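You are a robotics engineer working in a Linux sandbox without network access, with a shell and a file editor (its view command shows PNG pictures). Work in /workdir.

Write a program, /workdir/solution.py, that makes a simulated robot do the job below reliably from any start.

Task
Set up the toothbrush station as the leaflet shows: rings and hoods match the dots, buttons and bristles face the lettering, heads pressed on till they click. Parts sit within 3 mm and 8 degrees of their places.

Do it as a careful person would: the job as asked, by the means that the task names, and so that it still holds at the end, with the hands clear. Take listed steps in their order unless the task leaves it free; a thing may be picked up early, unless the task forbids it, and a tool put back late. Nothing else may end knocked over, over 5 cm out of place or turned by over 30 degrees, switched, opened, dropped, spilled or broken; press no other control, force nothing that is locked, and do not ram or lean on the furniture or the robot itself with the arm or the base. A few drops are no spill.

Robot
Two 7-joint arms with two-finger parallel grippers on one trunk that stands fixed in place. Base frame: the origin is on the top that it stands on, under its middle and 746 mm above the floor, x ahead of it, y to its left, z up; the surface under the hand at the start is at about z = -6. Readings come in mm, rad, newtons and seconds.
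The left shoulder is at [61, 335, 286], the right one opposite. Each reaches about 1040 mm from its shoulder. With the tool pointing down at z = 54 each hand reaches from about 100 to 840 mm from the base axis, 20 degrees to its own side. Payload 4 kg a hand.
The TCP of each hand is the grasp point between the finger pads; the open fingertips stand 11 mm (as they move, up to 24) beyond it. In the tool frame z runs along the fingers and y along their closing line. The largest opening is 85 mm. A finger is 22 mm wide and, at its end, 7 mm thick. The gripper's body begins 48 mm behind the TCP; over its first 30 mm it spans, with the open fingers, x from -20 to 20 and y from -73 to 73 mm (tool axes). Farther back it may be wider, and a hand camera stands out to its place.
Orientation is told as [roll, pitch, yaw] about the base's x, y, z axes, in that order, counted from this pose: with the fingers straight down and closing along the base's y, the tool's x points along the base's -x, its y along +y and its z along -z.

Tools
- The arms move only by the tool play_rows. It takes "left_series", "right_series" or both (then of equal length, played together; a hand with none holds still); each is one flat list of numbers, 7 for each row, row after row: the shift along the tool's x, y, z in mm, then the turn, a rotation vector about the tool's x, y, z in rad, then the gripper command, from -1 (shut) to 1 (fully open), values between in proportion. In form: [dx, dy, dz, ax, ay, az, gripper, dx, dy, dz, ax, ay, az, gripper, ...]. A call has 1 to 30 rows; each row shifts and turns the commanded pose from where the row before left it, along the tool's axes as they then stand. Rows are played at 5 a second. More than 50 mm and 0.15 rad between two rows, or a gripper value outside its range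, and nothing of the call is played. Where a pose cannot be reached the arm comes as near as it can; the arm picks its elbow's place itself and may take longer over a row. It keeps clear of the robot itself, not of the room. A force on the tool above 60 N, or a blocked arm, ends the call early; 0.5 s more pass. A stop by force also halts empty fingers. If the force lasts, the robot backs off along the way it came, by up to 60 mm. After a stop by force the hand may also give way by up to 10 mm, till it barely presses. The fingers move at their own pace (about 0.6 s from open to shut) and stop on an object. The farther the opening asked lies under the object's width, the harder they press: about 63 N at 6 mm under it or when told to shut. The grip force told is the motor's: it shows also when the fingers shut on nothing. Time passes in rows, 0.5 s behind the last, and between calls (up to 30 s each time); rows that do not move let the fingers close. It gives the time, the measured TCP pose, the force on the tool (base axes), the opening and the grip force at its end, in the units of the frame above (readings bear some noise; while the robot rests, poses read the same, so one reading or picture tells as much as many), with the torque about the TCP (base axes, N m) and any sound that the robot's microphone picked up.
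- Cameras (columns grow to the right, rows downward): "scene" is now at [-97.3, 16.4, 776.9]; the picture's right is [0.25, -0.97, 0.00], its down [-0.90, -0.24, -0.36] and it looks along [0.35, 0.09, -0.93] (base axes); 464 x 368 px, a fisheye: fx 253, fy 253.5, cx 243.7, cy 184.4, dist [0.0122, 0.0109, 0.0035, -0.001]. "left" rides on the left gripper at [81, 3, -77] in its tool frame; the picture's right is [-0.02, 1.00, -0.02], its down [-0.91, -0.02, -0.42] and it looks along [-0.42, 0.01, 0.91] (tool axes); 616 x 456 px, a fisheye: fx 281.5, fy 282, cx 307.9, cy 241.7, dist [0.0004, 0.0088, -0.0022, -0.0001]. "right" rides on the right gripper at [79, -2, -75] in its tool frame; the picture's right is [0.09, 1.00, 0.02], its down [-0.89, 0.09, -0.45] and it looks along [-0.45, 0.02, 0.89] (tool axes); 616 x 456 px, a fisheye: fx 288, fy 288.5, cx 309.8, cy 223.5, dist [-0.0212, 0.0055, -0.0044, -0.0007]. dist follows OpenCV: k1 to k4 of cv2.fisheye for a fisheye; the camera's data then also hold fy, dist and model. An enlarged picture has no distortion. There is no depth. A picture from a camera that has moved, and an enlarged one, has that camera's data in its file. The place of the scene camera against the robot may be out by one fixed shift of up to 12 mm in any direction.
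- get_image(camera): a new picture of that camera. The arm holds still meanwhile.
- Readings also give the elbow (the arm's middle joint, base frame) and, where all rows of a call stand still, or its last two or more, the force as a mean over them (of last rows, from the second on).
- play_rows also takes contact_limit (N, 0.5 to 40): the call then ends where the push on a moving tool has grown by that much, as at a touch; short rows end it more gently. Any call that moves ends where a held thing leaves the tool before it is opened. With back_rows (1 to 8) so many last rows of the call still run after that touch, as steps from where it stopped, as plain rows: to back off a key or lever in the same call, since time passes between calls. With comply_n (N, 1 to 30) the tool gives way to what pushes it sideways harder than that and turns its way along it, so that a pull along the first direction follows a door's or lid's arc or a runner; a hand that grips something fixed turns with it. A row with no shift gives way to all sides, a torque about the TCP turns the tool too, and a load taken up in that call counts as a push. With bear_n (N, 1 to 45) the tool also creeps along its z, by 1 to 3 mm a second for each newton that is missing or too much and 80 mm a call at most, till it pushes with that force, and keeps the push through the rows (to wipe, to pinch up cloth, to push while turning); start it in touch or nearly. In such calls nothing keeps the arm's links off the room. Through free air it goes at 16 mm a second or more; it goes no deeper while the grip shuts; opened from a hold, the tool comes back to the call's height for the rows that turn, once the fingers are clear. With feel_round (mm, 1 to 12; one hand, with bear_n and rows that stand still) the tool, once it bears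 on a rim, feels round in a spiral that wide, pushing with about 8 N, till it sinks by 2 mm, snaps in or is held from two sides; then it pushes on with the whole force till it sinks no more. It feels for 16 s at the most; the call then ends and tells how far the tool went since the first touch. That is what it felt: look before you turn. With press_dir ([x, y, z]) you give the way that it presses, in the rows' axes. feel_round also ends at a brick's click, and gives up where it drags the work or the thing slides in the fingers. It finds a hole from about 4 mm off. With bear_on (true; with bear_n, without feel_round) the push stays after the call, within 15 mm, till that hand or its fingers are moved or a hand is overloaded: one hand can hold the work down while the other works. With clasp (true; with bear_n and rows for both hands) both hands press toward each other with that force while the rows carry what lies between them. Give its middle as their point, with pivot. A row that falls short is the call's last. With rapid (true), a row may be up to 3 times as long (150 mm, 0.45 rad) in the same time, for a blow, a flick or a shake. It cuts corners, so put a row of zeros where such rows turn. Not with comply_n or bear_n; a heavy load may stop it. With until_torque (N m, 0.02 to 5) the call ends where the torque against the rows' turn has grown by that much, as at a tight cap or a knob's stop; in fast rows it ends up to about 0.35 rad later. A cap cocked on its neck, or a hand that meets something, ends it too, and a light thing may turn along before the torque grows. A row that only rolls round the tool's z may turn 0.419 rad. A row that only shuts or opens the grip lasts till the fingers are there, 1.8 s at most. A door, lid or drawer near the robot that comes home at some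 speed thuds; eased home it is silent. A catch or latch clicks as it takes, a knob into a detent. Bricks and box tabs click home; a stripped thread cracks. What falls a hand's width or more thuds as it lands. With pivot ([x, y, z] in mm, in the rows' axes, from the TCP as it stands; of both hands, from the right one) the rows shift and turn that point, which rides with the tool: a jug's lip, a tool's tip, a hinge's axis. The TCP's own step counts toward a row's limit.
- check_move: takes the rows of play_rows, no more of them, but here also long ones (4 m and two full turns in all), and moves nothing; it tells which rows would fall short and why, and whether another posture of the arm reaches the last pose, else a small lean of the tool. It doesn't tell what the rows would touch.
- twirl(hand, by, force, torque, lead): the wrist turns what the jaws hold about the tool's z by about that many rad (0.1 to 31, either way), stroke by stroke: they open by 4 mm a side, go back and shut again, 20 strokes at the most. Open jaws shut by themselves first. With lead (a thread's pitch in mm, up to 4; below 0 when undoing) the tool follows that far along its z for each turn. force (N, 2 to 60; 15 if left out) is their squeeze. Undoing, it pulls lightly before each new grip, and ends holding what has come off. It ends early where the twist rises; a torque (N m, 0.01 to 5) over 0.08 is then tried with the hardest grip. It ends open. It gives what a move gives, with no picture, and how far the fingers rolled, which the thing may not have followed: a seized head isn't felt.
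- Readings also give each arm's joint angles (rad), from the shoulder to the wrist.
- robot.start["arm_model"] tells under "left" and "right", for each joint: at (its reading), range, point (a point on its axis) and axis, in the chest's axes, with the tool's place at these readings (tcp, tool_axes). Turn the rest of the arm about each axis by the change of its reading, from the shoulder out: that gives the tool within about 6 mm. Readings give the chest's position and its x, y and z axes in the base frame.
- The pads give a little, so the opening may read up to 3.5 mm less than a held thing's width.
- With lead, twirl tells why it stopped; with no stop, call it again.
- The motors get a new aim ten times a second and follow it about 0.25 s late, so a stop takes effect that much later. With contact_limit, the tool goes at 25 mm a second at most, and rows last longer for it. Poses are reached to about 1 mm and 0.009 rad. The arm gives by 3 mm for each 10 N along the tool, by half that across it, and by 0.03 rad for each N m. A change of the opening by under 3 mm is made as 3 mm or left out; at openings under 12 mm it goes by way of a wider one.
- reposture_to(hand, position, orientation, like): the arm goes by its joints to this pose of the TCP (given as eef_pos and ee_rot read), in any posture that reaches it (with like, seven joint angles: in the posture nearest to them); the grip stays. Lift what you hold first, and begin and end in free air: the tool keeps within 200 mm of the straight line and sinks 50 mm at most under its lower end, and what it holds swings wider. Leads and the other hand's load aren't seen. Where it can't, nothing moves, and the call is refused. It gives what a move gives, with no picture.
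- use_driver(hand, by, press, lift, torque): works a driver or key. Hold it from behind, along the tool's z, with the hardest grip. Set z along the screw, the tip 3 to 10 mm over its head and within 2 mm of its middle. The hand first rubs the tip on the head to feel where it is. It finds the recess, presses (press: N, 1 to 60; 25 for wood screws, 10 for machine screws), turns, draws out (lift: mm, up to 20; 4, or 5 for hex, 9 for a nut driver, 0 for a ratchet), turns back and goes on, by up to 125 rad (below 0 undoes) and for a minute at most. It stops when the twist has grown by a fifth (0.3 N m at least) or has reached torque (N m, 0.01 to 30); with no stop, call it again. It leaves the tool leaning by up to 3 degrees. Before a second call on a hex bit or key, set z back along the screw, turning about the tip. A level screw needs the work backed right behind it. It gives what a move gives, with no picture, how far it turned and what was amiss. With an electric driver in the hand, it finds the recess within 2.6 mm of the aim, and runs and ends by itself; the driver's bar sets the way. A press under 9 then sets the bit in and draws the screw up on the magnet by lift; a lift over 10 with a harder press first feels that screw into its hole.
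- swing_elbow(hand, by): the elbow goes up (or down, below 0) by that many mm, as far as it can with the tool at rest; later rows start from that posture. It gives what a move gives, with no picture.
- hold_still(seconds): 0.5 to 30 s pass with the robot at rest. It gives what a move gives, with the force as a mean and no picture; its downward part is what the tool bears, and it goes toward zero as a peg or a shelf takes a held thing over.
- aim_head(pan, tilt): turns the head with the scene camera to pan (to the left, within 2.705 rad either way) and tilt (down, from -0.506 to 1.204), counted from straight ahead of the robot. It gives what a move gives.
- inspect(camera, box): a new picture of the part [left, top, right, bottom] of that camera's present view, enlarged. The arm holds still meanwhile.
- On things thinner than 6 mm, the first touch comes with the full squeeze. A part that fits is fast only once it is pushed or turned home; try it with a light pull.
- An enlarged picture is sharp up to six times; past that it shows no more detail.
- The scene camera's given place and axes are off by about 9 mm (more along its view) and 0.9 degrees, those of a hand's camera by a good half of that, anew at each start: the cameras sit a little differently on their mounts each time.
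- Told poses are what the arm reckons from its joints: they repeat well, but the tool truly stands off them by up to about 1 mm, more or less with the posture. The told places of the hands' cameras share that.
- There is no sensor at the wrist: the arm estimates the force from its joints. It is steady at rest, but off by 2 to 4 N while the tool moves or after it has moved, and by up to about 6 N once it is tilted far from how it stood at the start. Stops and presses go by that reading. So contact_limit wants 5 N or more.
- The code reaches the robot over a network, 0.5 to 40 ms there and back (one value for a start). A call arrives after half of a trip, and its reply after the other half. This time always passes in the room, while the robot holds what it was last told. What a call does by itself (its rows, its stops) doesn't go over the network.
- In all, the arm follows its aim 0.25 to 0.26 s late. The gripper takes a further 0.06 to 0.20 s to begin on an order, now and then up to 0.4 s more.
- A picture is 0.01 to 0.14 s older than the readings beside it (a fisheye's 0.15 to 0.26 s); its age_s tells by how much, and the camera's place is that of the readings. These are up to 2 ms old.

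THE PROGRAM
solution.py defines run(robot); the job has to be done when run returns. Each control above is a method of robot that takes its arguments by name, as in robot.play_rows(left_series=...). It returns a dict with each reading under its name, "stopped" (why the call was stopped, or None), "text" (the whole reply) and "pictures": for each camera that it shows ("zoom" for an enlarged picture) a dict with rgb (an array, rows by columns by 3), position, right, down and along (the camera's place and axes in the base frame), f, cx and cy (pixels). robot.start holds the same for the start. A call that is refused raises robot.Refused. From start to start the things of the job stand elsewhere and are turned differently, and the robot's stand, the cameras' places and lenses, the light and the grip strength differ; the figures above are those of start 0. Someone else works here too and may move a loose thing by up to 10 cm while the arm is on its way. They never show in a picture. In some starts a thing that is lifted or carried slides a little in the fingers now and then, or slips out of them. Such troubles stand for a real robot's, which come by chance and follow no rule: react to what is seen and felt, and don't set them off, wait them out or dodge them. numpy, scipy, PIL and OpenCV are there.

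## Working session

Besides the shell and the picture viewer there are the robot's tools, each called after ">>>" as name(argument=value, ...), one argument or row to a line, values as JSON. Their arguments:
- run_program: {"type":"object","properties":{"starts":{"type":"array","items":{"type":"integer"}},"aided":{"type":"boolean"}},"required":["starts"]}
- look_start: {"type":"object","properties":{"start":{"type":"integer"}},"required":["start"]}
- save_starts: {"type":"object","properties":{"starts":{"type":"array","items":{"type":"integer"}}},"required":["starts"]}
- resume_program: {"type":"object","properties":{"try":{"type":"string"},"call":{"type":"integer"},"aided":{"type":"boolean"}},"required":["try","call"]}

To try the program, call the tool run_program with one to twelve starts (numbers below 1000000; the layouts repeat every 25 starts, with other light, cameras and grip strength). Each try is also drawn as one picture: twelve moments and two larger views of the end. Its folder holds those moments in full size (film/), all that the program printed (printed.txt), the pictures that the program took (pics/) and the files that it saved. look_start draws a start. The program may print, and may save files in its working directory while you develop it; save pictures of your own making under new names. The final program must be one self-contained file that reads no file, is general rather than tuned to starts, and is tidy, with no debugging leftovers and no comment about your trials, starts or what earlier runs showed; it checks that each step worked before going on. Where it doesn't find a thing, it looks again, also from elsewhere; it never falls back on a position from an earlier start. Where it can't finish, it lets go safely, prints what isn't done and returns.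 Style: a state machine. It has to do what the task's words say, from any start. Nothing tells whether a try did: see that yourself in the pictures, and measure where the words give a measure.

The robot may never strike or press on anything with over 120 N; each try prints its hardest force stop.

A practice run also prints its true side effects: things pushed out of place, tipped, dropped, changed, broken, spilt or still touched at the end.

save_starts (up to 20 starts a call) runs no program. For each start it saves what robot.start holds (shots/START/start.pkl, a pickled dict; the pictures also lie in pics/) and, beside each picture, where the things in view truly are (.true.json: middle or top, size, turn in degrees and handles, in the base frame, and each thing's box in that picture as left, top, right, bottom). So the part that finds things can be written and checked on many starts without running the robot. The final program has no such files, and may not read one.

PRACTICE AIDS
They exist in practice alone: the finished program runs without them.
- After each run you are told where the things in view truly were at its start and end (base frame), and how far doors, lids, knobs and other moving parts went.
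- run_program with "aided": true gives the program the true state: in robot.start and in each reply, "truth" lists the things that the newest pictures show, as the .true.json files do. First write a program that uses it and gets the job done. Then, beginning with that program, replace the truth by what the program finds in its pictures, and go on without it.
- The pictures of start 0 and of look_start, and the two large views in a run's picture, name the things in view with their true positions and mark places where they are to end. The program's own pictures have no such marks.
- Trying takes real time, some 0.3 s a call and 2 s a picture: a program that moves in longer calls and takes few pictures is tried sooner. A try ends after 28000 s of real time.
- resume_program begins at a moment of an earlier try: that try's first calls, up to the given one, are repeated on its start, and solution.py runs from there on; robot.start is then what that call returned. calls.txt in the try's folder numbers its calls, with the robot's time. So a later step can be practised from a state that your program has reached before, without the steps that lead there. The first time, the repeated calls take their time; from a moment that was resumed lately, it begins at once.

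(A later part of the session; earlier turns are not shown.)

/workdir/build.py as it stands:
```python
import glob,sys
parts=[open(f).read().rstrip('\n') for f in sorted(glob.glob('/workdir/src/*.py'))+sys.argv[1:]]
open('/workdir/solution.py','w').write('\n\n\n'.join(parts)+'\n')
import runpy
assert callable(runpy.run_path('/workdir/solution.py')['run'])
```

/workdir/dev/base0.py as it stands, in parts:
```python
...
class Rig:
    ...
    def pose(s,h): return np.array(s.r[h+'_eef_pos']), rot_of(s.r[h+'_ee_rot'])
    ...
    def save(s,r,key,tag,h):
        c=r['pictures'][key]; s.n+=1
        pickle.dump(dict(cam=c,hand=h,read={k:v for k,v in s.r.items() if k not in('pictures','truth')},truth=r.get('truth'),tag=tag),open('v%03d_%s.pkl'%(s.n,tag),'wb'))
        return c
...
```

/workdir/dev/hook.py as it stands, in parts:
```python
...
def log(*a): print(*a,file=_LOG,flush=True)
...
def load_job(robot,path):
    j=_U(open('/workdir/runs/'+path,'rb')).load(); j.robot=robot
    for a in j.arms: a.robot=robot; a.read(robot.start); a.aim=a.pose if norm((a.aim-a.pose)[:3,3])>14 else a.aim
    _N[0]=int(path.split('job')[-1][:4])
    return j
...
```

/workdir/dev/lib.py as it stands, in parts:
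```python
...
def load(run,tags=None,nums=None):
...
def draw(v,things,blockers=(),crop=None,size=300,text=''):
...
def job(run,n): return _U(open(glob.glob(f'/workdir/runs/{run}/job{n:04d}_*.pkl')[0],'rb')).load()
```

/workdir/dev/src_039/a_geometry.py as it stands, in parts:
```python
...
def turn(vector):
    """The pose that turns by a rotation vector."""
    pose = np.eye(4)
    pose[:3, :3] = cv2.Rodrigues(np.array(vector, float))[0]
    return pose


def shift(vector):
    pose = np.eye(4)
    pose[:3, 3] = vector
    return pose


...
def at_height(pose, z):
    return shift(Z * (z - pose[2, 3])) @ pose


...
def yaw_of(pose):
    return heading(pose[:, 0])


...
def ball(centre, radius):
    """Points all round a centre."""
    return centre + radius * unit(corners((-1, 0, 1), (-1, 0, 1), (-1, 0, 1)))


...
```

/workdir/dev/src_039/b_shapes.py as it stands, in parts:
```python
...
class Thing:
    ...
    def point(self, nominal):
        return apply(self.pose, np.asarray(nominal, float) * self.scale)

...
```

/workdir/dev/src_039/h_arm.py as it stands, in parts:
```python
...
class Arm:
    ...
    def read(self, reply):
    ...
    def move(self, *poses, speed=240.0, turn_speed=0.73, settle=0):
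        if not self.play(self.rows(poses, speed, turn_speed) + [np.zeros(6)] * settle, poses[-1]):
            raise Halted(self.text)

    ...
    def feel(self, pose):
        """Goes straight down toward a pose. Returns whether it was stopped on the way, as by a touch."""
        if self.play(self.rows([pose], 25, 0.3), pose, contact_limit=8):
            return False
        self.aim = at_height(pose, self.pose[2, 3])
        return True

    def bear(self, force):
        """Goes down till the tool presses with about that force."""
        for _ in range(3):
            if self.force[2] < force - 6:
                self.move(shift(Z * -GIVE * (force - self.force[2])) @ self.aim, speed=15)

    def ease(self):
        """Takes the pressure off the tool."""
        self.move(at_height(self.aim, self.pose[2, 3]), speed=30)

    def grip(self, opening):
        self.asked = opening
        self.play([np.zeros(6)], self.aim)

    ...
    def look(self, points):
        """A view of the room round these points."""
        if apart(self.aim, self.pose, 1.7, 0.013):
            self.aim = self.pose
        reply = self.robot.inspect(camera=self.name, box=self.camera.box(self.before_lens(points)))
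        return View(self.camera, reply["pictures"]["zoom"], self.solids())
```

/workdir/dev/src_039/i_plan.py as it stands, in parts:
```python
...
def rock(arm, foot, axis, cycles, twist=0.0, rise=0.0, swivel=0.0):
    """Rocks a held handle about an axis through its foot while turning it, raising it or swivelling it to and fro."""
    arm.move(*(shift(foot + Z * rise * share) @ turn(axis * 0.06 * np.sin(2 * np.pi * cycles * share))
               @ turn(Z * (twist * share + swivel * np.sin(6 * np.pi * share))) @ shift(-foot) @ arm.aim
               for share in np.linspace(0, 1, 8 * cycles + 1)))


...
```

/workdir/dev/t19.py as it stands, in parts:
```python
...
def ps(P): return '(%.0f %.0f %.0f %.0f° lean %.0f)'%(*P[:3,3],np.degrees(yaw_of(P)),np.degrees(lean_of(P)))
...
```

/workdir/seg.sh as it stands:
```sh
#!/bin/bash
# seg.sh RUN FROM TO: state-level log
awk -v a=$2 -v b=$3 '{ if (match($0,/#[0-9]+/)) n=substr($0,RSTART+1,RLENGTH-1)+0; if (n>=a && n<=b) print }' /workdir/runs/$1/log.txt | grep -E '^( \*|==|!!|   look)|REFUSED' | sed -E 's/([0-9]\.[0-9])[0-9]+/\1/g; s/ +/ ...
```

```bash
cd /workdir && grep -m1 '#461 ' runs/039_start37/log.txt | cut -c330-; grep -A1 -m1 '#461 ' runs/039_start37/log.txt | tail -1;  grep -E '^ *461' runs/039_start37/calls.txt | cut -c1-500; cat src/h_arm.py
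```

```text
 hardest at 98 N', 'stopped in row 4 (left hand): the force on the tool passed its limit at 98 N (the readings are from after the stop); the commanded pose is now the measured one']
     err l APPROACH_timer 5 move 0 5.7 -1.1 32.3 -36.0 -150.0 -1.0
461 828.9 s play_rows
# ---------------------------------------------------------------- an arm

ROW_TIME = 0.2
TRAVEL_Z = 330.0
GIVE = 0.33  # mm for each newton along the tool
TOLD_ZERO = np.diag([-1.0, 1.0, -1.0])


class Halted(Exception):
    """A move ended before its goal."""


class Arm:
    """One arm with its hand camera. aim is the commanded pose of the tool, pose the measured one."""

    def __init__(self, robot, name):
        self.robot = robot
        self.name = name
        model = robot.start["arm_model"][name]
        axes, points = np.array(model["axis"]), np.array(model["point"])
        self.shoulder = np.array(robot.start["chest position"]) + (*points[0, :2], points[1, 2])
        self.side = np.sign(self.shoulder[1])
        links = np.diff([points[1], points[3], points[5], model["tcp"]], axis=0)
        self.links = norm(links)
        self.senses = np.sign([axes[0, 2], 1, 1, 1, axes[4] @ links[1], 1, axes[6] @ links[2]])
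        self.asked = FULL_OPENING
        self.clicks = 0
        self.failed = []
        picture = robot.start["pictures"][name]
        self.camera = Camera(name, picture)
        self.read(robot.start)
        self.aim = self.pose
        self.mount = inverse(self.pose) @ told_pose(picture)

    def read(self, reply):
        self.pose = shift(reply[f"{self.name}_eef_pos"] + self.camera.bias)
        self.pose[:3, :3] = Rotation.from_euler("xyz", reply[f"{self.name}_ee_rot"]).as_matrix() @ TOLD_ZERO
        self.force = np.array(reply.get(f"{self.name}_mean force", reply[f"{self.name}_ft_force"]))
        self.opening = reply[f"{self.name}_opening"]
        self.squeeze = reply[f"{self.name}_gripper_force"]
        self.joints = np.array(reply[f"{self.name}_joint angles"]) * self.senses
        self.text = reply["text"]
        self.clicks += any(sound in self.text.partition("heard:")[2] for sound in ("snap", "click"))

    def wrist(self, pose):
        """Where the wrist is at a pose of the tool, seen from the shoulder."""
        return pose[:3, 3] - pose[:3, 2] * self.links[2] - self.shoulder

    def posture(self, pose, strict=True):
        """The joint angles that reach a pose with the elbow straight up; if strict, None near a limit."""
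        wrist = self.wrist(pose)
        upper, fore, _ = self.links
        span, pan = np.clip(norm(wrist), upper - fore + 1, upper + fore - 1), heading(wrist)
        lift = np.arccos(unit(wrist)[2]) - np.arccos((upper ** 2 + span ** 2 - fore ** 2) / (2 * upper * span))
        bend = np.arccos((span ** 2 - upper ** 2 - fore ** 2) / (2 * upper * fore))
        rest = inverse(turn(Z * pan) @ turn(Y * (lift + bend))) @ pose @ turn(Z * np.pi)
        twist, nod, roll = heading(rest[:, 2]), lean_of(rest), np.arctan2(rest[2, 1], -rest[2, 0])
        elbow = self.shoulder[:2] + upper * np.sin(lift) * unit(wrist[:2])
        at_mast = self.side * wrist[1] < -275 and abs(pan) > 1.42 or norm(elbow - (-100, 0)) < 90
        within = (norm(wrist[:2]) > 90 and not at_mast and abs(pan) < 2.6 and 0.35 < bend < 2.49 and abs(twist) < 2.2
                  and 0.15 < nod < 1.95 and abs(roll) < 2.95)
        return np.array([pan, lift, 0.0, bend, twist, nod, roll]) if within or not strict else None

    def reached(self, posture):
        """The tool's pose at these joint angles."""
        pan, lift, swivel, bend, twist, nod, roll = posture
        upper, fore, tool = (Z * length for length in self.links)
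        return (standing(self.shoulder, pan) @ turn(Y * lift) @ standing(upper, swivel) @ turn(Y * bend)
                @ standing(fore, twist) @ turn(Y * nod) @ standing(tool, roll + np.pi))

    def overhead(self, pose):
        """The pose at travel height above this one, leaning less if the wrist needs that; None out of reach."""
        pose = at_height(pose, TRAVEL_Z)
        for share in (0, 0.15, 0.3):
            option = pose @ turn(np.cross(pose[2, :3], Z) * share)
            if self.posture(option) is not None:
                return option
        return None

    def arc(self, goal, least=0):
        """Poses at travel height, from above the tool to above a goal, that keep every joint in its range."""
        start, goal = (at_height(pose, TRAVEL_Z) if self.overhead(pose) is None else self.overhead(pose)
                       for pose in (self.aim, goal))
        first, last = self.posture(start, strict=False), self.posture(goal, strict=False)
        change = last - first
        way = abs(change[0]) * max(norm(self.wrist(pose)[:2]) for pose in (start, goal))
        angle = max(abs(change[6] - change[0]), abs(change[4]))
        count = max(least, way / 40, norm((goal - start)[:3, 3]) / 35, angle / 0.12)
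        return [at_height(self.reached(posture), TRAVEL_Z) for posture in np.linspace(first, last, int(count) + 2)]

    def rows(self, poses, speed, turn_speed):
        """Rows that lead from the commanded pose through poses in straight lines."""
        rows, last = [], self.aim
        for pose in poses:
            way, twist = pose[:3, 3] - last[:3, 3], rotvec(inverse(last) @ pose)
            count = int(max(norm(way) / speed, norm(twist) / turn_speed) / ROW_TIME + 0.999)
            for index in range(count):
                axes = (last @ turn(twist * index / count))[:3, :3]
                rows.append([*(way @ axes / count), *(twist / count)])
            last = pose
        return rows

    def series(self, rows):
        command = np.clip(2 * self.asked / FULL_OPENING - 1, -1, 1)
        return {f"{self.name}_series": [float(value) for row in rows for value in (*row, command)]}

    def play(self, rows, goal, **options):
        """Plays rows that end at goal. Returns whether the tool got there."""
        for first in range(0, len(rows), 30):
            reply = self.robot.play_rows(**self.series(rows[first:first + 30]), **options)
            self.read(reply)
            if reply["stopped"] or "out of reach" in self.text:
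                self.aim = self.pose
                return False
        arrived = norm((goal - self.pose)[:3, 3]) < 30
        self.aim = goal if arrived else self.pose
        return arrived

    def move(self, *poses, speed=240.0, turn_speed=0.73, settle=0):
        if not self.play(self.rows(poses, speed, turn_speed) + [np.zeros(6)] * settle, poses[-1]):
            raise Halted(self.text)

    def back_off(self):
        """Takes the hand away from the mast or the arm's own column, and brings the elbow up again."""
        away = min(((self.aim[:3, 3] - post) * (1, 1, 0) for post in (self.shoulder, X * -40)), key=norm)
        goal = shift(20 * (unit(away) + Z)) @ self.aim
        self.play(self.rows([goal], 150, 0.3), goal)
        with contextlib.suppress(self.robot.Refused):
            self.read(self.robot.swing_elbow(hand=self.name, by=200))

    def feel(self, pose):
        """Goes straight down toward a pose. Returns whether it was stopped on the way, as by a touch."""
        if self.play(self.rows([pose], 25, 0.3), pose, contact_limit=8):
            return False
        self.aim = at_height(pose, self.pose[2, 3])
        return True

    def bear(self, force):
        """Goes down till the tool presses with about that force."""
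        for _ in range(3):
            if self.force[2] < force - 6:
                self.move(shift(Z * -GIVE * (force - self.force[2])) @ self.aim, speed=15)

    def ease(self):
        """Takes the pressure off the tool."""
        self.move(at_height(self.aim, self.pose[2, 3]), speed=30)

    def grip(self, opening):
        self.asked = opening
        self.play([np.zeros(6)], self.aim)

    def swing(self, pose, posture=None, splits=3):
        """Goes to a pose by the joints, which brings the elbow up. A way that is refused is halved."""
        posture = self.posture(pose, strict=False) if posture is None else posture
        angles = Rotation.from_matrix(pose[:3, :3] @ TOLD_ZERO).as_euler("xyz")
        try:
            reply = self.robot.reposture_to(hand=self.name, position=(pose[:3, 3] - self.camera.bias).tolist(),
                                            orientation=angles.tolist(), like=(posture * self.senses).tolist())
        except self.robot.Refused:
            if not splits:
                raise
            halfway = (self.joints + posture) / 2
            self.swing(at_height(self.reached(halfway), (self.aim + pose)[2, 3] / 2), halfway, splits - 1)
            self.swing(pose, posture, splits - 1)
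        else:
            self.read(reply)
            self.aim = self.pose if reply["stopped"] else pose
            if reply["stopped"]:
                raise Halted(self.text)

    def manages(self, poses):
        """Whether rows would get the tool through these poses."""
        rows = self.rows(poses[::-(len(poses) // 30 + 1)][::-1], 1e4, 20)
        return not rows or "fall short" not in self.robot.check_move(**self.series(rows))["text"]

    def follow(self, poses, loaded=False):
        """Goes along a way. Where the upper arm stands upright, rows let the elbow wander: an empty hand swings then."""
        postures = np.array([self.posture(pose, strict=False) for pose in (self.aim, *poses)])
        wanders = (np.abs(self.joints - postures[0]).max() > 0.4
                   or (postures[:, 1].min() < 0.15 and np.ptp(postures[:, 0]) > 0.1))
        if not self.manages(poses) if loaded else wanders:
            height = max(TRAVEL_Z, *(pose[2, 3] for pose in poses))
            self.move(at_height(poses[0], height))
            with contextlib.suppress(self.robot.Refused):
                self.swing(at_height(poses[-1], height))
            poses = [*(at_height(pose, height) for pose in self.arc(poses[-1])), poses[-1]]
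        self.move(*poses, settle=2)

    def viewpoint(self, target, distance, azimuth, tilt):
        """The tool's pose at which the camera looks straight at a target from that far."""
        pose = hand_pose((0, 0, 0), azimuth, tilt)
        lens = pose @ self.mount
        return shift(target - lens[:3, 2] * distance - lens[:3, 3]) @ pose

    def before_lens(self, points):
        return apply(inverse(self.pose @ self.mount @ self.camera.correction), points)

    def faces(self, point):
        """Whether a point lies well within the camera's field."""
        right, down, _ = unit(self.before_lens(point))
        return abs(right) < 0.64 and abs(down) < 0.5

    def solids(self):
        return [solid.moved(self.pose) for solid in (PALM, *finger_solids(round(self.opening)))]

    def look(self, points):
        """A view of the room round these points."""
        if apart(self.aim, self.pose, 1.7, 0.013):
            self.aim = self.pose
        reply = self.robot.inspect(camera=self.name, box=self.camera.box(self.before_lens(points)))
        return View(self.camera, reply["pictures"]["zoom"], self.solids())
```

```bash
cd /workdir/dev && cat > t47.py <<'EOF'
from t19 import *
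from PIL import Image
run='039_start37'
for n in (146,215,267,286,363,416,442,456):
    j=job(run,n); print(n,[ps(p.pose) for p in j.scene.parts if p.kind=='handle'],'rack',ps(j.scene.props['rack'].pose))
ims=[]
for n,k in ((150,146),(170,146),(290,286),(301,286),(343,363),(452,456),(460,456),(463,456)):
    j=job(run,k); v=load(run,nums=[n])[0]; T=[p for p in j.scene.parts if p.kind in('handle','timer')]+[j.scene.props['rack']]
    ims.append(draw(v,T,size=300,text=str(n)))
Image.fromarray(np.vstack([np.hstack(ims[i:i+4]) for i in range(0,len(ims),4)])).save('/tmp/a.png')
EOF
python t47.py
```

```text
146 ['(290 328 -1 54° lean 0)', '(229 492 -1 91° lean 0)', '(249 438 -1 56° lean 0)', '(269 383 -1 -63° lean 0)'] rack (259 410 -7 110° lean 0)
215 ['(289 328 -1 82° lean 0)', '(249 438 -1 56° lean 0)', '(269 383 -1 -63° lean 0)', '(164 450 -1 117° lean 0)'] rack (227 389 -7 -44° lean 0)
267 ['(290 328 -1 82° lean 0)', '(249 438 -1 56° lean 0)', '(164 450 -1 117° lean 0)', '(206 410 -1 79° lean 0)'] rack (227 389 -7 -44° lean 0)
286 ['(290 328 -1 82° lean 0)', '(249 438 -1 56° lean 0)', '(164 450 -1 117° lean 0)', '(206 410 -1 138° lean 0)'] rack (227 389 -7 -44° lean 0)
363 ['(303 346 -1 92° lean 0)', '(249 438 -1 56° lean 0)', '(149 141 -7 30° lean 0)', '(206 410 -1 133° lean 0)'] rack (230 396 -7 -34° lean 0)
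416 ['(303 346 -1 92° lean 0)', '(249 438 -1 56° lean 0)', '(149 141 -7 30° lean 0)', '(205 412 -1 133° lean 0)'] rack (230 396 -7 -34° lean 0)
442 ['(303 346 -1 92° lean 0)', '(249 438 -1 56° lean 0)', '(149 141 -7 30° lean 0)', '(150 -140 -7 90° lean 0)'] rack (230 396 -7 -34° lean 0)
456 ['(303 346 -1 92° lean 0)', '(249 438 -1 56° lean 0)', '(149 141 -7 30° lean 0)', '(150 -140 -7 90° lean 0)'] rack (230 396 -7 -34° lean 0)
```

View /tmp/a.png

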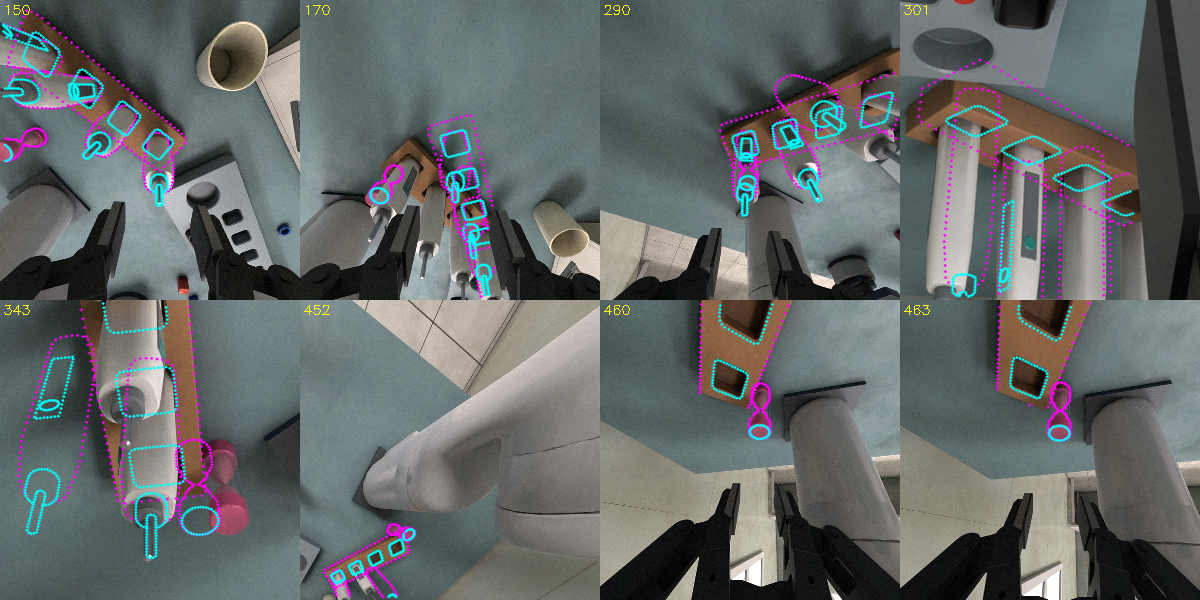

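```bash
cd /workdir && ./seg.sh 039_start37 540 1270 150 | grep -v -E 'inspect|beaker|track handle True' | sed -E 's/(#[0-9]+ )+(#[0-9]+)/\2/; s/ cpu.*//; s/grasp \[[^]]* ([0-9.]+) ?\]/z\1/'
```

```text
#558  * examine [('(150.4 -139.8 -6.9 | 89.5° lean 0.1°)', '')] rack (230.3 396.2 -6.8 | -34.3° lean 0.0°)
== #558 handle right cost 8.4 tilt 0.0 0.0 w 27.0 41 z121.8 (149.0 140.7 -7.0 | 29.5° lean 0.1°)
#573  * aim handle foot [-0.2 1.0 -0.1 ] rot [-0.6 0.1 0. ] [0.8 0.7] goal [-0.0 0.6 -0.2]
 * insert handle [-0.8 -0.4 0.2] RELEASE clicks 0
== #578 handle TWIST left cost 7.9 tilt 0.0 0.0 w 30.1 44 z121.6 (302.6 346.5 -0.6 | 92.1° lean 0.0°)
#628  * examine [('(304.9 346.5 -0.2 | 137.4° lean 0.0°)', '')] rack (223.8 321.7 -6.8 | 15.3° lean 0.0°)
== #628 handle TWIST left cost 8.4 tilt 0.0 0.0 w 30.1 44 z121.6 (304.9 346.5 -0.2 | 137.4° lean 0.0°)
#632 !! approach -> SEARCH #632 handle ['handle']
#663 !! found handle (251.6 327.4 5.6 | 8.6° lean 20.7°) 
#691  * examine [('(251.8 327.3 5.5 | 9.1° lean 20.7°)', '')] rack (224.7 321.6 -6.8 | 15.3° lean 0.0°)
== #691 handle left cost 8.9 tilt 0.0 0.0 w 30.1 44 z121.6 (150.4 -139.8 -6.9 | 89.5° lean 0.1°)
#706  * aim handle foot [ 0.5 -0.2 0.0] rot [-0. 0.4 0. ] [0.8 0.6] goal [-0.2 0.0 -0.1]
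 * insert handle [ 0.1 -0.8 0.0] RELEASE clicks 0
== #711 handle DETOUR !! left cost 20.2 tilt 0.2 0.2 w 30.1 44 z119.7 (305.8 346.4 -0.2 | 137.4° lean 0.0°)
#731  * insert handle [ 0.4 -0.9 -0.2] RELEASE clicks 0
#766  * examine [('(308.5 344.1 4.3 | 110.6° lean 0.7°)', '')] rack (227.2 317.0 -6.8 | 16.2° lean 0.0°)
== #766 handle DETOUR !! left cost 33.5 tilt 0.4 0.4 w 30.6 52 z145.7 (308.5 344.1 4.3 | 110.6° lean 0.7°)
#770  * track handle False [0. 0. 0.] 0.0° [0.4 0.6] 
#772  * track handle False [0. 0. 0.] 0.0° [0.3 0.6] 
!! approach -> SEARCH #772 handle ['handle']
#787 !! found handle (313.4 334.6 -0.5 | 147.7° lean 0.0°) 
#816  * examine [('(313.4 334.7 -0.4 | 145.8° lean 0.0°)', '')] rack (227.1 317.3 -6.8 | 16.2° lean 0.0°)
== #816 handle left cost 10.3 tilt 0.0 0.0 w 30.1 44 z121.6 (313.4 334.7 -0.4 | 145.8° lean 0.0°)
#836  * insert handle [0.2 0. 0. ] RELEASE clicks 0
#870  * examine [('(312.9 335.3 3.3 | 128.5° lean 0.6°)', '')] rack (228.8 314.2 -6.8 | 17.8° lean 0.0°)
== #870 handle left cost 15.0 tilt 0.8 0.8 w 30.1 44 z117.8 (312.9 335.3 3.3 | 128.5° lean 0.6°)
#874  * track handle False [0. 0. 0.] 0.0° [0.3 0.6] 
#876  * track handle False [0. 0. 0.] 0.0° [0.3 0.6] 
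!! approach -> SEARCH #876 handle ['handle']
#908 !! found handle (316.1 327.7 -0.6 | 143.0° lean 0.0°) 
#937  * examine [('(316.2 327.6 -0.6 | 144.7° lean 0.0°)', '')] rack (228.8 314.3 -6.8 | 17.7° lean 0.0°)
== #937 handle left cost 20.7 tilt 0.3 0.0 w 24.7 44 z146.9 (255.6 321.1 5.5 | 11.5° lean 20.7°)
!! grasp -> SEARCH #948 handle ['handle']
#964 !! found handle (282.9 375.0 113.0 | -1.3° lean 148.4°) 
#992  * examine [('(282.9 375.9 113.0 | 27.6° lean 148.4°)', '')] rack (228.8 314.3 -6.8 | 17.7° lean 0.0°)
== #992 handle TWIST left cost 11.3 tilt 0.0 0.0 w 24.7 39 z146.9 (316.2 327.6 -0.6 | 144.7° lean 0.0°)
#996  * track handle False [0. 0. 0.] 0.0° [0.4 0.5] 
#1041  * examine [('(316.2 327.8 -0.5 | 64.8° lean 0.0°)', '')] rack (234.8 292.9 -6.8 | 32.8° lean 0.0°)
== #1041 handle TWIST left cost 10.4 tilt 0.6 0.6 w 27.0 41 z119.2 (316.2 327.8 -0.5 | 64.8° lean 0.0°)
!! approach -> CHOOSE #1045 handle []
== #1045 handle TWIST left cost 11.1 tilt 0.6 0.6 w 27.0 41 z119.2 (317.0 336.1 -0.4 | 78.4° lean 0.0°)
#1047  * track handle False [0. 0. 0.] 0.0° [0.4 0.8] 
#1049  * track handle False [0. 0. 0.] 0.0° [0.4 0.8] 
!! approach -> SEARCH #1049 handle ['handle']
#1064 !! found handle (308.0 340.4 -0.6 | -162.5° lean 0.0°) 
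#1094  * examine [('(308.0 340.4 -0.7 | -162.2° lean 0.0°)', '')] rack (234.8 292.8 -6.8 | 32.9° lean 0.0°)
== #1094 handle TWIST left cost 14.7 tilt 0.2 0.2 w 27.8 42 z146.3 (308.0 340.4 -0.7 | -162.2° lean 0.0°)
#1140  * examine [('(308.1 340.3 -0.7 | -145.0° lean 0.0°)', '')] rack (235.3 293.0 -6.8 | 32.9° lean 0.0°)
== #1140 handle left cost 16.4 tilt 0.6 0.6 w 24.7 39 z144.3 (308.1 340.3 -0.7 | -145.0° lean 0.0°)
#1160  * aim handle foot [-0.3 0.4 -0.2] rot [-0.0 0.0 0.0] [0.8 0.8] goal [-0.2 0.0 -0.3]
 * insert handle [0.2 0.0 0.3] RELEASE clicks 0
== #1165 handle DETOUR !! left cost 43.9 tilt 0.4 0.8 w 29.8 47 z17.4 (282.9 375.9 113.0 | 27.6° lean 148.4°)
#1167  * track handle False [0. 0. 0.] 0.0° [0.4 0.5] 
#1169  * track handle False [0. 0. 0.] 0.0° [0.4 0.6] 
!! approach -> SEARCH #1169 handle ['handle']
#1185 !! found handle (259.1 303.9 8.2 | 27.4° lean 34.1°) 
#1213  * examine [('(259.1 303.6 8.2 | -152.5° lean 34.1°)', '')] rack (234.9 292.6 -6.8 | 32.9° lean 0.0°)
== #1213 handle DETOUR !! left cost 24.1 tilt 0.1 0.7 w 29.8 45 z118.7 (259.1 303.6 8.2 | -152.5° lean 34.1°)
#1233  * aim handle foot [0. 0. 0.] rot [0. 0. 0.] [0.3 0.4 ] goal [0. 0. 0.]
 * insert handle [-0.0 0.0 -4.1 ] RELEASE clicks 0
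#1237  * track handle False [0. 0. 0.] 0.0° [0.1 0.3] 
!! verify -> SEARCH #1237 handle ['handle']
#1248 !! found handle (170.0 143.6 6.8 | 147.8° lean 90.0°) 
#1264  * examine [('(170.2 143.4 6.8 | 147.7° lean 90.0°)', '')] rack (234.9 292.6 -6.8 | 32.9° lean 0.0°)
== #1264 handle DETOUR !! right cost 28.5 tilt 0.5 0.5 w 30.1 44 z102.7 (170.2 143.4 6.8 | 147.7° lean 90.0°)
```

```bash
cd /workdir && python - <<'EOF'
import re,glob
for f in sorted(glob.glob('runs/03[0-9]_*/log.txt')+glob.glob('runs/02[6-9]_*/log.txt')):
    s=open(f).read(); R=[tuple(map(float,m)) for m in re.findall(r'rack \(([-\d.]+) ([-\d.]+) [-\d.]+ \| ([-\d.]+)°',s)]
    if not R: continue
    w=lambda a:(a+90)%180-90
    tz=[]
    for seg in re.findall(r'>> TWIST.*?>> RELEASE',s,re.S): tz.append('%.1f'%max(abs(float(x)) for x in re.findall(r'Tz ([-\d.]+)',seg)))
    print(f[6:8]+':'+f.split('start')[1][:-8],'T',','.join(tz),'turn',[round(w(r[2]-R[0][2])) for i,r in enumerate(R) if i and abs(w(r[2]-R[i-1][2]))>2],end=' || ')
EOF
grep -n '"rack"\|RACK_SOCKETS =\|"handle":' -A2 src/b_shapes.py
```

```text
28:25 T  turn [] || 28:27 T  turn [] || 28:28 T  turn [] || 28:30 T  turn [] || 28:31 T  turn [] || 28:32 T  turn [] || 29:31 T 0.3,0.4,0.5 turn [8] || 30:25 T 0.3,0.8,0.3,0.1,0.1 turn [10] || 30:27 T 0.5,0.1,0.4 turn [] || 30:28 T 0.3,0.1,0.4 turn [] || 30:30 T 0.1,0.1,0.2 turn [] || 30:32 T 0.3,0.1,0.1,0.3 turn [] || 30:33 T 0.3,0.3,0.2 turn [] || 30:34 T 0.5,0.1,0.3 turn [] || 31:27 T 0.4,0.5,0.2 turn [] || 31:30 T 0.2,0.1,0.1 turn [] || 34:25 T 0.3,0.8,0.5,0.5,0.6,0.3 turn [3, 8, 11, 10] || 34:26 T 0.2 turn [] || 34:27 T  turn [-20] || 34:28 T 0.3,0.1,0.2 turn [] || 34:29 T 0.1,0.1 turn [] || 34:31 T 0.6,0.4 turn [7] || 34:32 T 0.2,0.4,0.2,0.3 turn [] || 34:34 T 0.1,0.2,0.2 turn [] || 35:25 T 0.5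,0.3,0.4,0.2,0.1,0.2,0.1,0.1 turn [7] || 35:27 T 0.3,0.6 turn [] || 35:28 T 0.2,0.2,0.1 turn [] || 35:30 T 0.1,0.1,0.2 turn [] || 36:51 T 0.4 turn [11] || 36:53 T 0.1,0.2,0.1,0.1,0.4,0.0,0.2,0.3 turn [] || 36:54 T 0.2,0.1 turn [] || 36:56 T 0.2,0.3 turn [] || 36:57 T 0.4,0.3,0.3 turn [] || 36:58 T 0.1,0.1,0.1 turn [] || 36:59 T 0.1,0.1,0.1 turn [] || 37:50 T 0.1,0.4,0.2,0.2 turn [12] || 37:52 T 0.3,0.2 turn [] || 37:55 T 0.1,0.1,0.2 turn [2] || 37:59 T 0.2,0.1,0.1,0.1,0.1 turn [] || 37:78 T 0.1,0.2 turn [] || 37:81 T 0.3,0.2 turn [] || 38:10 T 0.2,0.1,0.3 turn [] || 38:11 T 0.2,0.3,0.2 turn [-26] || 38:12 T 0.6,0.6,0.5,0.2,0.2,0.5,0.5,0.5,0.1 turn [2, 5, 10, 13] || 38:13 T 0.2,0.1 turn [8] || 38:14 T 0.1,0.6,0.1,0.1,0.1,0.1,0.2 turn [] || 39:35 T 0.3,0.1,0.1,0.2 turn [-7] || 39:37 T 0.7,0.4,0.7,0.8,0.2 turn [26, 36, 85, -77] || 39:39 T 0.2,0.1,0.1 turn [] || 88:SYMMETRY = {"timer": 24, "beaker": 24, "ring": 24, "tray": 2, "hood": 2, "rack": 2, "board": 2,
89:            "handle": 1, "head": 1, "station": 1, "leaflet": 1}
90:RACK_SOCKETS = np.array([(x, 0.0, 6.0) for x in (-84, -28, 28, 84)])
91-
92-SHAPES = {
--
100:    "handle": Shape([Solid("white", squircle(0, 11.5, 13), squircle(2, 13.2, 14.6), squircle(104, 13.2, 14.6),
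101-                           squircle(128, 10.4, 11.6)),
102-                     lathe("collar", (128, 7), (136, 7), (137, 6)),
--
115:    "rack": Shape([loft("wood", (0, 112, 30, 1), (24.5, 112, 30, 1))],
116-                  [(outline(24.5, 15.7, 17.2, 5, at=at), Z) for at in RACK_SOCKETS]),
117-    "board": Shape([loft("wood", (0, 110, 75, 1), (10, 110, 75, 1))]),
```

```bash
cd /workdir && cat dev/resume.py
```

```text
def run(robot):
    j=load_job(robot,RESUME); state=State[RESUME.split('_')[-1][:-4]]; n=0
    while state is not State.DONE:
        n+=state is State.CHOOSE
        if n>LIMIT: break
        try: state=getattr(j,state.name.lower())()
        except (Halted,robot.Refused):
            j.halts+=1; state=State.RECOVER if j.halts<MOST_HALTS else State.FINISH
```

```bash
cd /workdir && cat > dev/x1.py <<'EOF'
def run(robot):
    j=load_job(robot,'039_start37/job0146_APPROACH.pkl'); arm=j.arm=j.arms[0]; arm.asked=j.move.width-8; arm.aim=arm.pose
    rack=j.scene.props['rack']; foot=j.move.part.point((0,0,-2)); ax=rack.pose[:3,0]
    def show(t):
        r=robot.last if hasattr(robot,'last') else robot.start; F=r['left_ft_force']; T=r['left_ft_torque']
        j.arms[1].look(ball(rack.middle+Z*70,150)); H=sorted([(q['centre'][1],q['centre'][0],q['yaw']) for q in robot.truth if 'handle' in q['name']])
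        print(t,'hand %.0f z %.1f o %.1f'%(np.degrees(yaw_of(arm.pose)),arm.pose[2,3],arm.opening),F,T,'handle %.0f rack %.1f'%(H[0][2],np.degrees(np.arctan2(H[-1][0]-H[0][0],H[-1][1]-H[0][1]))))
    def tw(a,sp):
        arm.move(shift(foot)@turn(Z*a)@shift(-foot)@arm.aim,turn_speed=sp)
    show('start')
    arm.grip(0); 
    arm.bear(33); tw(0.15,0.7); show('fast 33')
    tw(-0.15,0.7); show('back')
    arm.bear(48); tw(0.15,0.7); show('fast 48')
    arm.bear(48); tw(0.15,0.7); show('fast 48')
    arm.bear(48); tw(0.15,0.1); show('slow 48')
    arm.ease(); tw(-0.3,0.7); show('back free')
    arm.bear(33); rock(arm,foot,ax,3,twist=0.27); show('rock')
EOF
python build.py dev/x1.py dev/hook.py; rm -f log.txt; ls runs/039_start37/job0146*
```

```text
runs/039_start37/job0146_APPROACH.pkl
```

>>> resume_program(
  try="039_start37",
  call=155,
  aided=true,
)

```text
start 37: the program ran to its end; ended at 257 s after 0 calls; force stops 0; side effects: tb handle3 is still touched; picture: runs/040_start37/film.png
truly, at the start (base frame, mm): toothbrush handle middle [230.0, 492.0, 83.0], turned 90.0 degrees; red ring middle [568.0, -167.0, -2.0], turned 98.0 degrees; red hood middle [165.0, 16.0, 8.0], turned 50.0 degrees; toothbrush handle middle [250.0, 437.0, 83.0], turned 55.0 degrees; yellow ring middle [223.0, -312.0, -2.0], turned -38.0 degrees; yellow hood middle [488.0, -165.0, 8.0], turned 105.0 degrees; toothbrush handle middle [270.0, 383.0, 83.0], turned -63.0 degrees; green ring middle [176.0, -321.0, -2.0], turned -63.0 degrees; green hood middle [175.0, -222.0, 8.0], turned -167.0 degrees; toothbrush handle middle [290.0, 328.0, 83.0], turned 53.0 degrees; blue ring middle [409.0, 43.0, -2.0], turned 127.0 degrees; blue hood middle [155.0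, -64.0, 8.0], turned -99.0 degrees; rinsing beaker middle [406.0, 374.0, 34.0], turned 20.0 degrees; rinsing beaker middle [503.0, 476.0, 34.0], turned 159.0 degrees; floss tray middle [518.0, -253.0, 11.0], turned -60.0 degrees; sand timer middle [137.0, 430.0, 31.0], turned -119.0 degrees
truly, at the end (base frame, mm): toothbrush handle middle [230.0, 492.0, 83.0], turned 90.0 degrees; red ring middle [568.0, -167.0, -2.0], turned 98.0 degrees; red hood middle [165.0, 16.0, 8.0], turned 50.0 degrees; toothbrush handle middle [250.0, 437.0, 83.0], turned 54.0 degrees; yellow ring middle [223.0, -312.0, -2.0], turned -38.0 degrees; yellow hood middle [488.0, -165.0, 8.0], turned 105.0 degrees; toothbrush handle middle [270.0, 383.0, 83.0], turned -63.0 degrees; green ring middle [176.0, -321.0, -2.0], turned -63.0 degrees; green hood middle [175.0, -222.0, 8.0], turned -167.0 degrees; toothbrush handle middle [290.0, 328.0, 83.0], turned 53.0 degrees; blue ring middle [409.0, 43.0, -2.0], turned 127.0 degrees; blue hood middle [155.0, -64.0, 8.0], turned -99.0 degrees; rinsing beaker middle [406.0, 374.0, 34.0], turned 20.0 degrees; rinsing beaker middle [503.0, 476.0, 34.0], turned 159.0 degrees; floss tray middle [263.0, 114.0, 23.0], turned 86.0 degrees; sand timer middle [137.0, 430.0, 31.0], turned -119.0 degrees
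art')
    ~~~~^^^^^^^^^
  File "solution.py", line 2420, in show
    r=robot.last if hasattr(robot,'last') else robot.start; F=r['left_ft_force']; T=r['left_ft_torque']
                                                              ~^^^^^^^^^^^^^^^^^
TypeError: 'function' object is not subscriptable
```

```bash
cd /workdir && sed -i "s/r=robot.last if hasattr(robot,'last') else robot.start/r=vars(robot).get('last',robot.start)/" dev/x1.py && python build.py dev/x1.py dev/hook.py; rm -f log.txt
```

```text
(no output)
```

>>> resume_program(
  try="039_start37",
  call=155,
  aided=true,
)

```text
start 37: the program ran to its end; ended at 277 s after 22 calls; force stops 0; side effects: tb handle3 is still touched; picture: runs/041_start37/film.png
truly, at the start (base frame, mm): toothbrush handle middle [230.0, 492.0, 83.0], turned 90.0 degrees; red ring middle [568.0, -167.0, -2.0], turned 98.0 degrees; red hood middle [165.0, 16.0, 8.0], turned 50.0 degrees; toothbrush handle middle [250.0, 437.0, 83.0], turned 55.0 degrees; yellow ring middle [223.0, -312.0, -2.0], turned -38.0 degrees; yellow hood middle [488.0, -165.0, 8.0], turned 105.0 degrees; toothbrush handle middle [270.0, 383.0, 83.0], turned -63.0 degrees; green ring middle [176.0, -321.0, -2.0], turned -63.0 degrees; green hood middle [175.0, -222.0, 8.0], turned -167.0 degrees; toothbrush handle middle [290.0, 328.0, 83.0], turned 53.0 degrees; blue ring middle [409.0, 43.0, -2.0], turned 127.0 degrees; blue hood middle [155.0, -64.0, 8.0], turned -99.0 degrees; rinsing beaker middle [406.0, 374.0, 34.0], turned 20.0 degrees; rinsing beaker middle [503.0, 476.0, 34.0], turned 159.0 degrees; floss tray middle [518.0, -253.0, 11.0], turned -60.0 degrees; sand timer middle [137.0, 430.0, 31.0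], turned -119.0 degrees
truly, at the end (base frame, mm): toothbrush handle middle [251.0, 497.0, 83.0], turned 84.0 degrees; red ring middle [568.0, -167.0, -2.0], turned 98.0 degrees; red hood middle [165.0, 16.0, 8.0], turned 50.0 degrees; toothbrush handle middle [265.0, 440.0, 83.0], turned 45.0 degrees; yellow ring middle [223.0, -312.0, -2.0], turned -38.0 degrees; yellow hood middle [488.0, -165.0, 8.0], turned 105.0 degrees; toothbrush handle middle [277.0, 384.0, 83.0], turned -70.0 degrees; green ring middle [176.0, -321.0, -2.0], turned -63.0 degrees; green hood middle [175.0, -222.0, 8.0], turned -167.0 degrees; toothbrush handle middle [291.0, 327.0, 83.0], turned 49.0 degrees; blue ring middle [409.0, 43.0, -2.0], turned 127.0 degrees; blue hood middle [155.0, -64.0, 8.0], turned -99.0 degrees; rinsing beaker middle [406.0, 374.0, 34.0], turned 20.0 degrees; rinsing beaker middle [503.0, 476.0, 34.0], turned 159.0 degrees; floss tray middle [263.0, 114.0, 23.0], turned 86.0 degrees; sand timer middle [137.0, 430.0, 31.0], turned -119.0 degrees
start hand 55 z 136.2 o 28.4 [-2.0, 0.9, -0.6] [-0.11, -0.2, -0.01] handle 53 rack 110.1
fast 33 hand 62 z 135.0 o 28.8 [-3.4, 3.1, 27.1] [-0.09, 0.01, -0.24] handle 55 rack 111.4
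back hand 55 z 134.3 o 28.4 [-3.9, 0.5, 25.3] [0.07, -0.12, 0.42] handle 54 rack 111.1
fast 48 hand 62 z 131.6 o 29.5 [-4.7, 0.5, 37.6] [0.14, -0.02, -0.39] handle 54 rack 111.4
fast 48 hand 70 z 128.0 o 30.2 [-3.6, 1.0, 38.5] [-0.01, 0.18, -0.61] handle 56 rack 111.6
slow 48 hand 79 z 125.2 o 31.7 [-4.8, 2.4, 39.8] [-0.22, 0.0, -0.78] handle 59 rack 112.3
back free hand 63 z 125.8 o 31.7 [2.8, -0.2, 3.3] [0.06, 0.08, -0.04] handle 43 rack 98.9
rock hand 78 z 121.6 o 32.0 [-0.7, 1.3, 19.3] [-0.28, 0.16, -0.44] handle 49 rack 103.2
```

```bash
cd /workdir && python - <<'EOF'
s=open('dev/x1.py').read(); s=s[:s.index("    show('start')")]+'''    arm.grip(44); arm.move(shift(Z*40)@arm.aim); tw(np.pi/2-0.03,0.7); arm.feel(at_height(arm.aim,108)); show('palm'); arm.grip(0)
    for i in range(3): arm.bear(50); tw(0.15,0.3); show('plain')
    for i in range(3): arm.bear(50); tw(-0.15,0.3); show('back')
    for i in range(3): arm.bear(40); rock(arm,foot,ax,3,twist=0.27); show('rock')
'''
open('dev/x1.py','w').write(s)
EOF
python build.py dev/x1.py dev/hook.py; rm -f log.txt
```

```text
(no output)
```

>>> resume_program(
  try="039_start37",
  call=155,
  aided=true,
)

```text
start 37: the program ran to its end; ended at 278 s after 21 calls; force stops 1, the hardest at 60 N; side effects: tb handle3 is still touched; picture: runs/042_start37/film.png
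truly, at the start (base frame, mm): toothbrush handle middle [230.0, 492.0, 83.0], turned 90.0 degrees; red ring middle [568.0, -167.0, -2.0], turned 98.0 degrees; red hood middle [165.0, 16.0, 8.0], turned 50.0 degrees; toothbrush handle middle [250.0, 437.0, 83.0], turned 55.0 degrees; yellow ring middle [223.0, -312.0, -2.0], turned -38.0 degrees; yellow hood middle [488.0, -165.0, 8.0], turned 105.0 degrees; toothbrush handle middle [270.0, 383.0, 83.0], turned -63.0 degrees; green ring middle [176.0, -321.0, -2.0], turned -63.0 degrees; green hood middle [175.0, -222.0, 8.0], turned -167.0 degrees; toothbrush handle middle [290.0, 328.0, 83.0], turned 53.0 degrees; blue ring middle [409.0, 43.0, -2.0], turned 127.0 degrees; blue hood middle [155.0, -64.0, 8.0], turned -99.0 degrees; rinsing beaker middle [406.0, 374.0, 34.0], turned 20.0 degrees; rinsing beaker middle [503.0, 476.0, 34.0], turned 159.0 degrees; floss tray middle [518.0, -253.0, 11.0], turned -60.0 degrees; sand timer middle [137.0, 430.0, 31.0], turned -119.0 degrees
truly, at the end (base frame, mm): toothbrush handle middle [226.0, 488.0, 83.0], turned 94.0 degrees; red ring middle [568.0, -167.0, -2.0], turned 98.0 degrees; red hood middle [165.0, 16.0, 8.0], turned 50.0 degrees; toothbrush handle middle [250.0, 435.0, 83.0], turned 57.0 degrees; yellow ring middle [223.0, -312.0, -2.0], turned -38.0 degrees; yellow hood middle [488.0, -165.0, 8.0], turned 105.0 degrees; toothbrush handle middle [274.0, 382.0, 83.0], turned -59.0 degrees; green ring middle [176.0, -321.0, -2.0], turned -63.0 degrees; green hood middle [175.0, -222.0, 8.0], turned -167.0 degrees; toothbrush handle middle [295.0, 327.0, 83.0], turned 56.0 degrees; blue ring middle [409.0, 43.0, -2.0], turned 127.0 degrees; blue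 hood middle [155.0, -64.0, 8.0], turned -99.0 degrees; rinsing beaker middle [406.0, 374.0, 34.0], turned 20.0 degrees; rinsing beaker middle [503.0, 476.0, 34.0], turned 159.0 degrees; floss tray middle [263.0, 114.0, 23.0], turned 86.0 degrees; sand timer middle [137.0, 430.0, 31.0], turned -119.0 degrees
palm hand 143 z 118.8 o 44.3 [-0.3, 1.5, 0.3] [-0.21, -0.01, 0.05] handle 53 rack 110.1
plain hand 150 z 118.2 o 26.6 [-5.9, 0.1, 45.4] [-0.51, 0.38, -0.77] handle 59 rack 114.7
plain hand 158 z 118.4 o 26.6 [-3.8, -3.3, 45.4] [-0.25, 0.47, -0.81] handle 67 rack 121.4
plain hand 167 z 118.4 o 26.6 [-3.1, -3.0, 41.3] [-0.43, 0.29, -0.79] handle 76 rack 128.7
back hand 161 z 118.2 o 26.6 [-3.5, -1.5, 51.7] [-0.23, 0.13, 0.33] handle 71 rack 125.7
back hand 153 z 118.1 o 26.6 [-0.3, -0.7, 49.3] [-0.1, 0.22, 0.52] handle 63 rack 119.9
back hand 144 z 118.2 o 26.6 [-1.6, -1.7, 48.9] [-0.09, -0.26, 0.69] handle 55 rack 113.6
1, 285.9]
chest axes: [[1.0, 0.0, 0.0], [0.0, 1.0, 0.0], [0.0, 0.0, 1.0]]
head pan, tilt: [0.0, 1.051]
stops so far: 1, the hardest at 60 N
stopped in row 8 (left hand): the force on the tool passed its limit at 60 N (the readings are from after the stop); the commanded pose is now the measured one
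```

```bash
cd /workdir && python - <<'EOF'
s=open('dev/x1.py').read(); s=s[:s.index("    for i in range(3): arm.bear(50)")]+'''    for name,a in (('x',ax),('y',np.cross(Z,ax)),('y',np.cross(Z,ax)),('x',ax)):
        try: arm.bear(38); rock(arm,foot+Z*11,a,3,twist=0.15)
        except Halted: print('halt')
        show('rock '+name)
'''
open('dev/x1.py','w').write(s)
EOF
python build.py dev/x1.py dev/hook.py; rm -f log.txt
```

```text
(no output)
```

>>> resume_program(
  try="039_start37",
  call=155,
  aided=true,
)

```text
start 37: the program ran to its end; ended at 290 s after 15 calls; force stops 0; side effects: tb handle3 is still touched; picture: runs/043_start37/film.png
truly, at the start (base frame, mm): toothbrush handle middle [230.0, 492.0, 83.0], turned 90.0 degrees; red ring middle [568.0, -167.0, -2.0], turned 98.0 degrees; red hood middle [165.0, 16.0, 8.0], turned 50.0 degrees; toothbrush handle middle [250.0, 437.0, 83.0], turned 55.0 degrees; yellow ring middle [223.0, -312.0, -2.0], turned -38.0 degrees; yellow hood middle [488.0, -165.0, 8.0], turned 105.0 degrees; toothbrush handle middle [270.0, 383.0, 83.0], turned -63.0 degrees; green ring middle [176.0, -321.0, -2.0], turned -63.0 degrees; green hood middle [175.0, -222.0, 8.0], turned -167.0 degrees; toothbrush handle middle [290.0, 328.0, 83.0], turned 53.0 degrees; blue ring middle [409.0, 43.0, -2.0], turned 127.0 degrees; blue hood middle [155.0, -64.0, 8.0], turned -99.0 degrees; rinsing beaker middle [406.0, 374.0, 34.0], turned 20.0 degrees; rinsing beaker middle [503.0, 476.0, 34.0], turned 159.0 degrees; floss tray middle [518.0, -253.0, 11.0], turned -60.0 degrees; sand timer middle [137.0, 430.0, 31.0], turned -119.0 degrees
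truly, at the end (base frame, mm): toothbrush handle middle [167.0, 446.0, 83.0], turned 118.0 degrees; red ring middle [568.0, -167.0, -2.0], turned 98.0 degrees; red hood middle [165.0, 16.0, 8.0], turned 50.0 degrees; toothbrush handle middle [209.0, 407.0, 83.0], turned 80.0 degrees; yellow ring middle [223.0, -312.0, -2.0], turned -38.0 degrees; yellow hood middle [488.0, -165.0, 8.0], turned 105.0 degrees; toothbrush handle middle [252.0, 368.0, 83.0], turned -35.0 degrees; green ring middle [176.0, -321.0, -2.0], turned -63.0 degrees; green hood middle [175.0, -222.0, 8.0], turned -167.0 degrees; toothbrush handle middle [295.0, 329.0, 83.0], turned 85.0 degrees; blue ring middle [409.0, 43.0, -2.0], turned 127.0 degrees; blue hood middle [155.0, -64.0, 8.0], turned -99.0 degrees; rinsing beaker middle [406.0, 374.0, 34.0], turned 20.0 degrees; rinsing beaker middle [503.0, 476.0, 34.0], turned 159.0 degrees; floss tray middle [263.0, 114.0, 23.0], turned 86.0 degrees; sand timer middle [130.0, 421.0, 31.0], turned -124.0 degrees
palm hand 143 z 118.8 o 44.3 [-0.3, 1.5, 0.3] [-0.21, -0.01, 0.05] handle 53 rack 110.1
rock x hand 150 z 118.5 o 26.6 [-4.5, -0.6, 34.8] [-0.19, 0.05, -0.6] handle 60 rack 112.3
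rock y hand 159 z 118.5 o 26.6 [-1.8, 0.1, 34.5] [-0.16, 0.09, -0.3] handle 69 rack 123.6
rock y hand 168 z 118.3 o 26.6 [-0.3, -1.3, 35.9] [0.21, 0.33, -0.31] handle 78 rack 132.9
rock x hand 176 z 118.3 o 26.6 [1.9, -3.3, 33.4] [-0.01, 0.28, -0.73] handle 85 rack 137.6
```

```bash
cd /workdir && python - <<'EOF'
s=open('dev/x1.py').read(); s=s[:s.index("    for name,a in")]+'''    def rk(amp,cycles,twist):
        f=foot+Z*11
        arm.move(*(shift(f) @ turn(ax * amp * np.sin(2 * np.pi * cycles * share))@ turn(Z * (twist * share)) @ shift(-f) @ arm.aim for share in np.linspace(0, 1, 8 * cycles + 1)))
    for amp,t in ((0.06,0.05),)*3+((0.12,0.1),)*6:
        try: arm.bear(38); rk(amp,3,t)
        except Halted: print('halt')
        show('rock %.2f'%amp)
'''
open('dev/x1.py','w').write(s)
EOF
python build.py dev/x1.py dev/hook.py; rm -f log.txt
```

```text
(no output)
```

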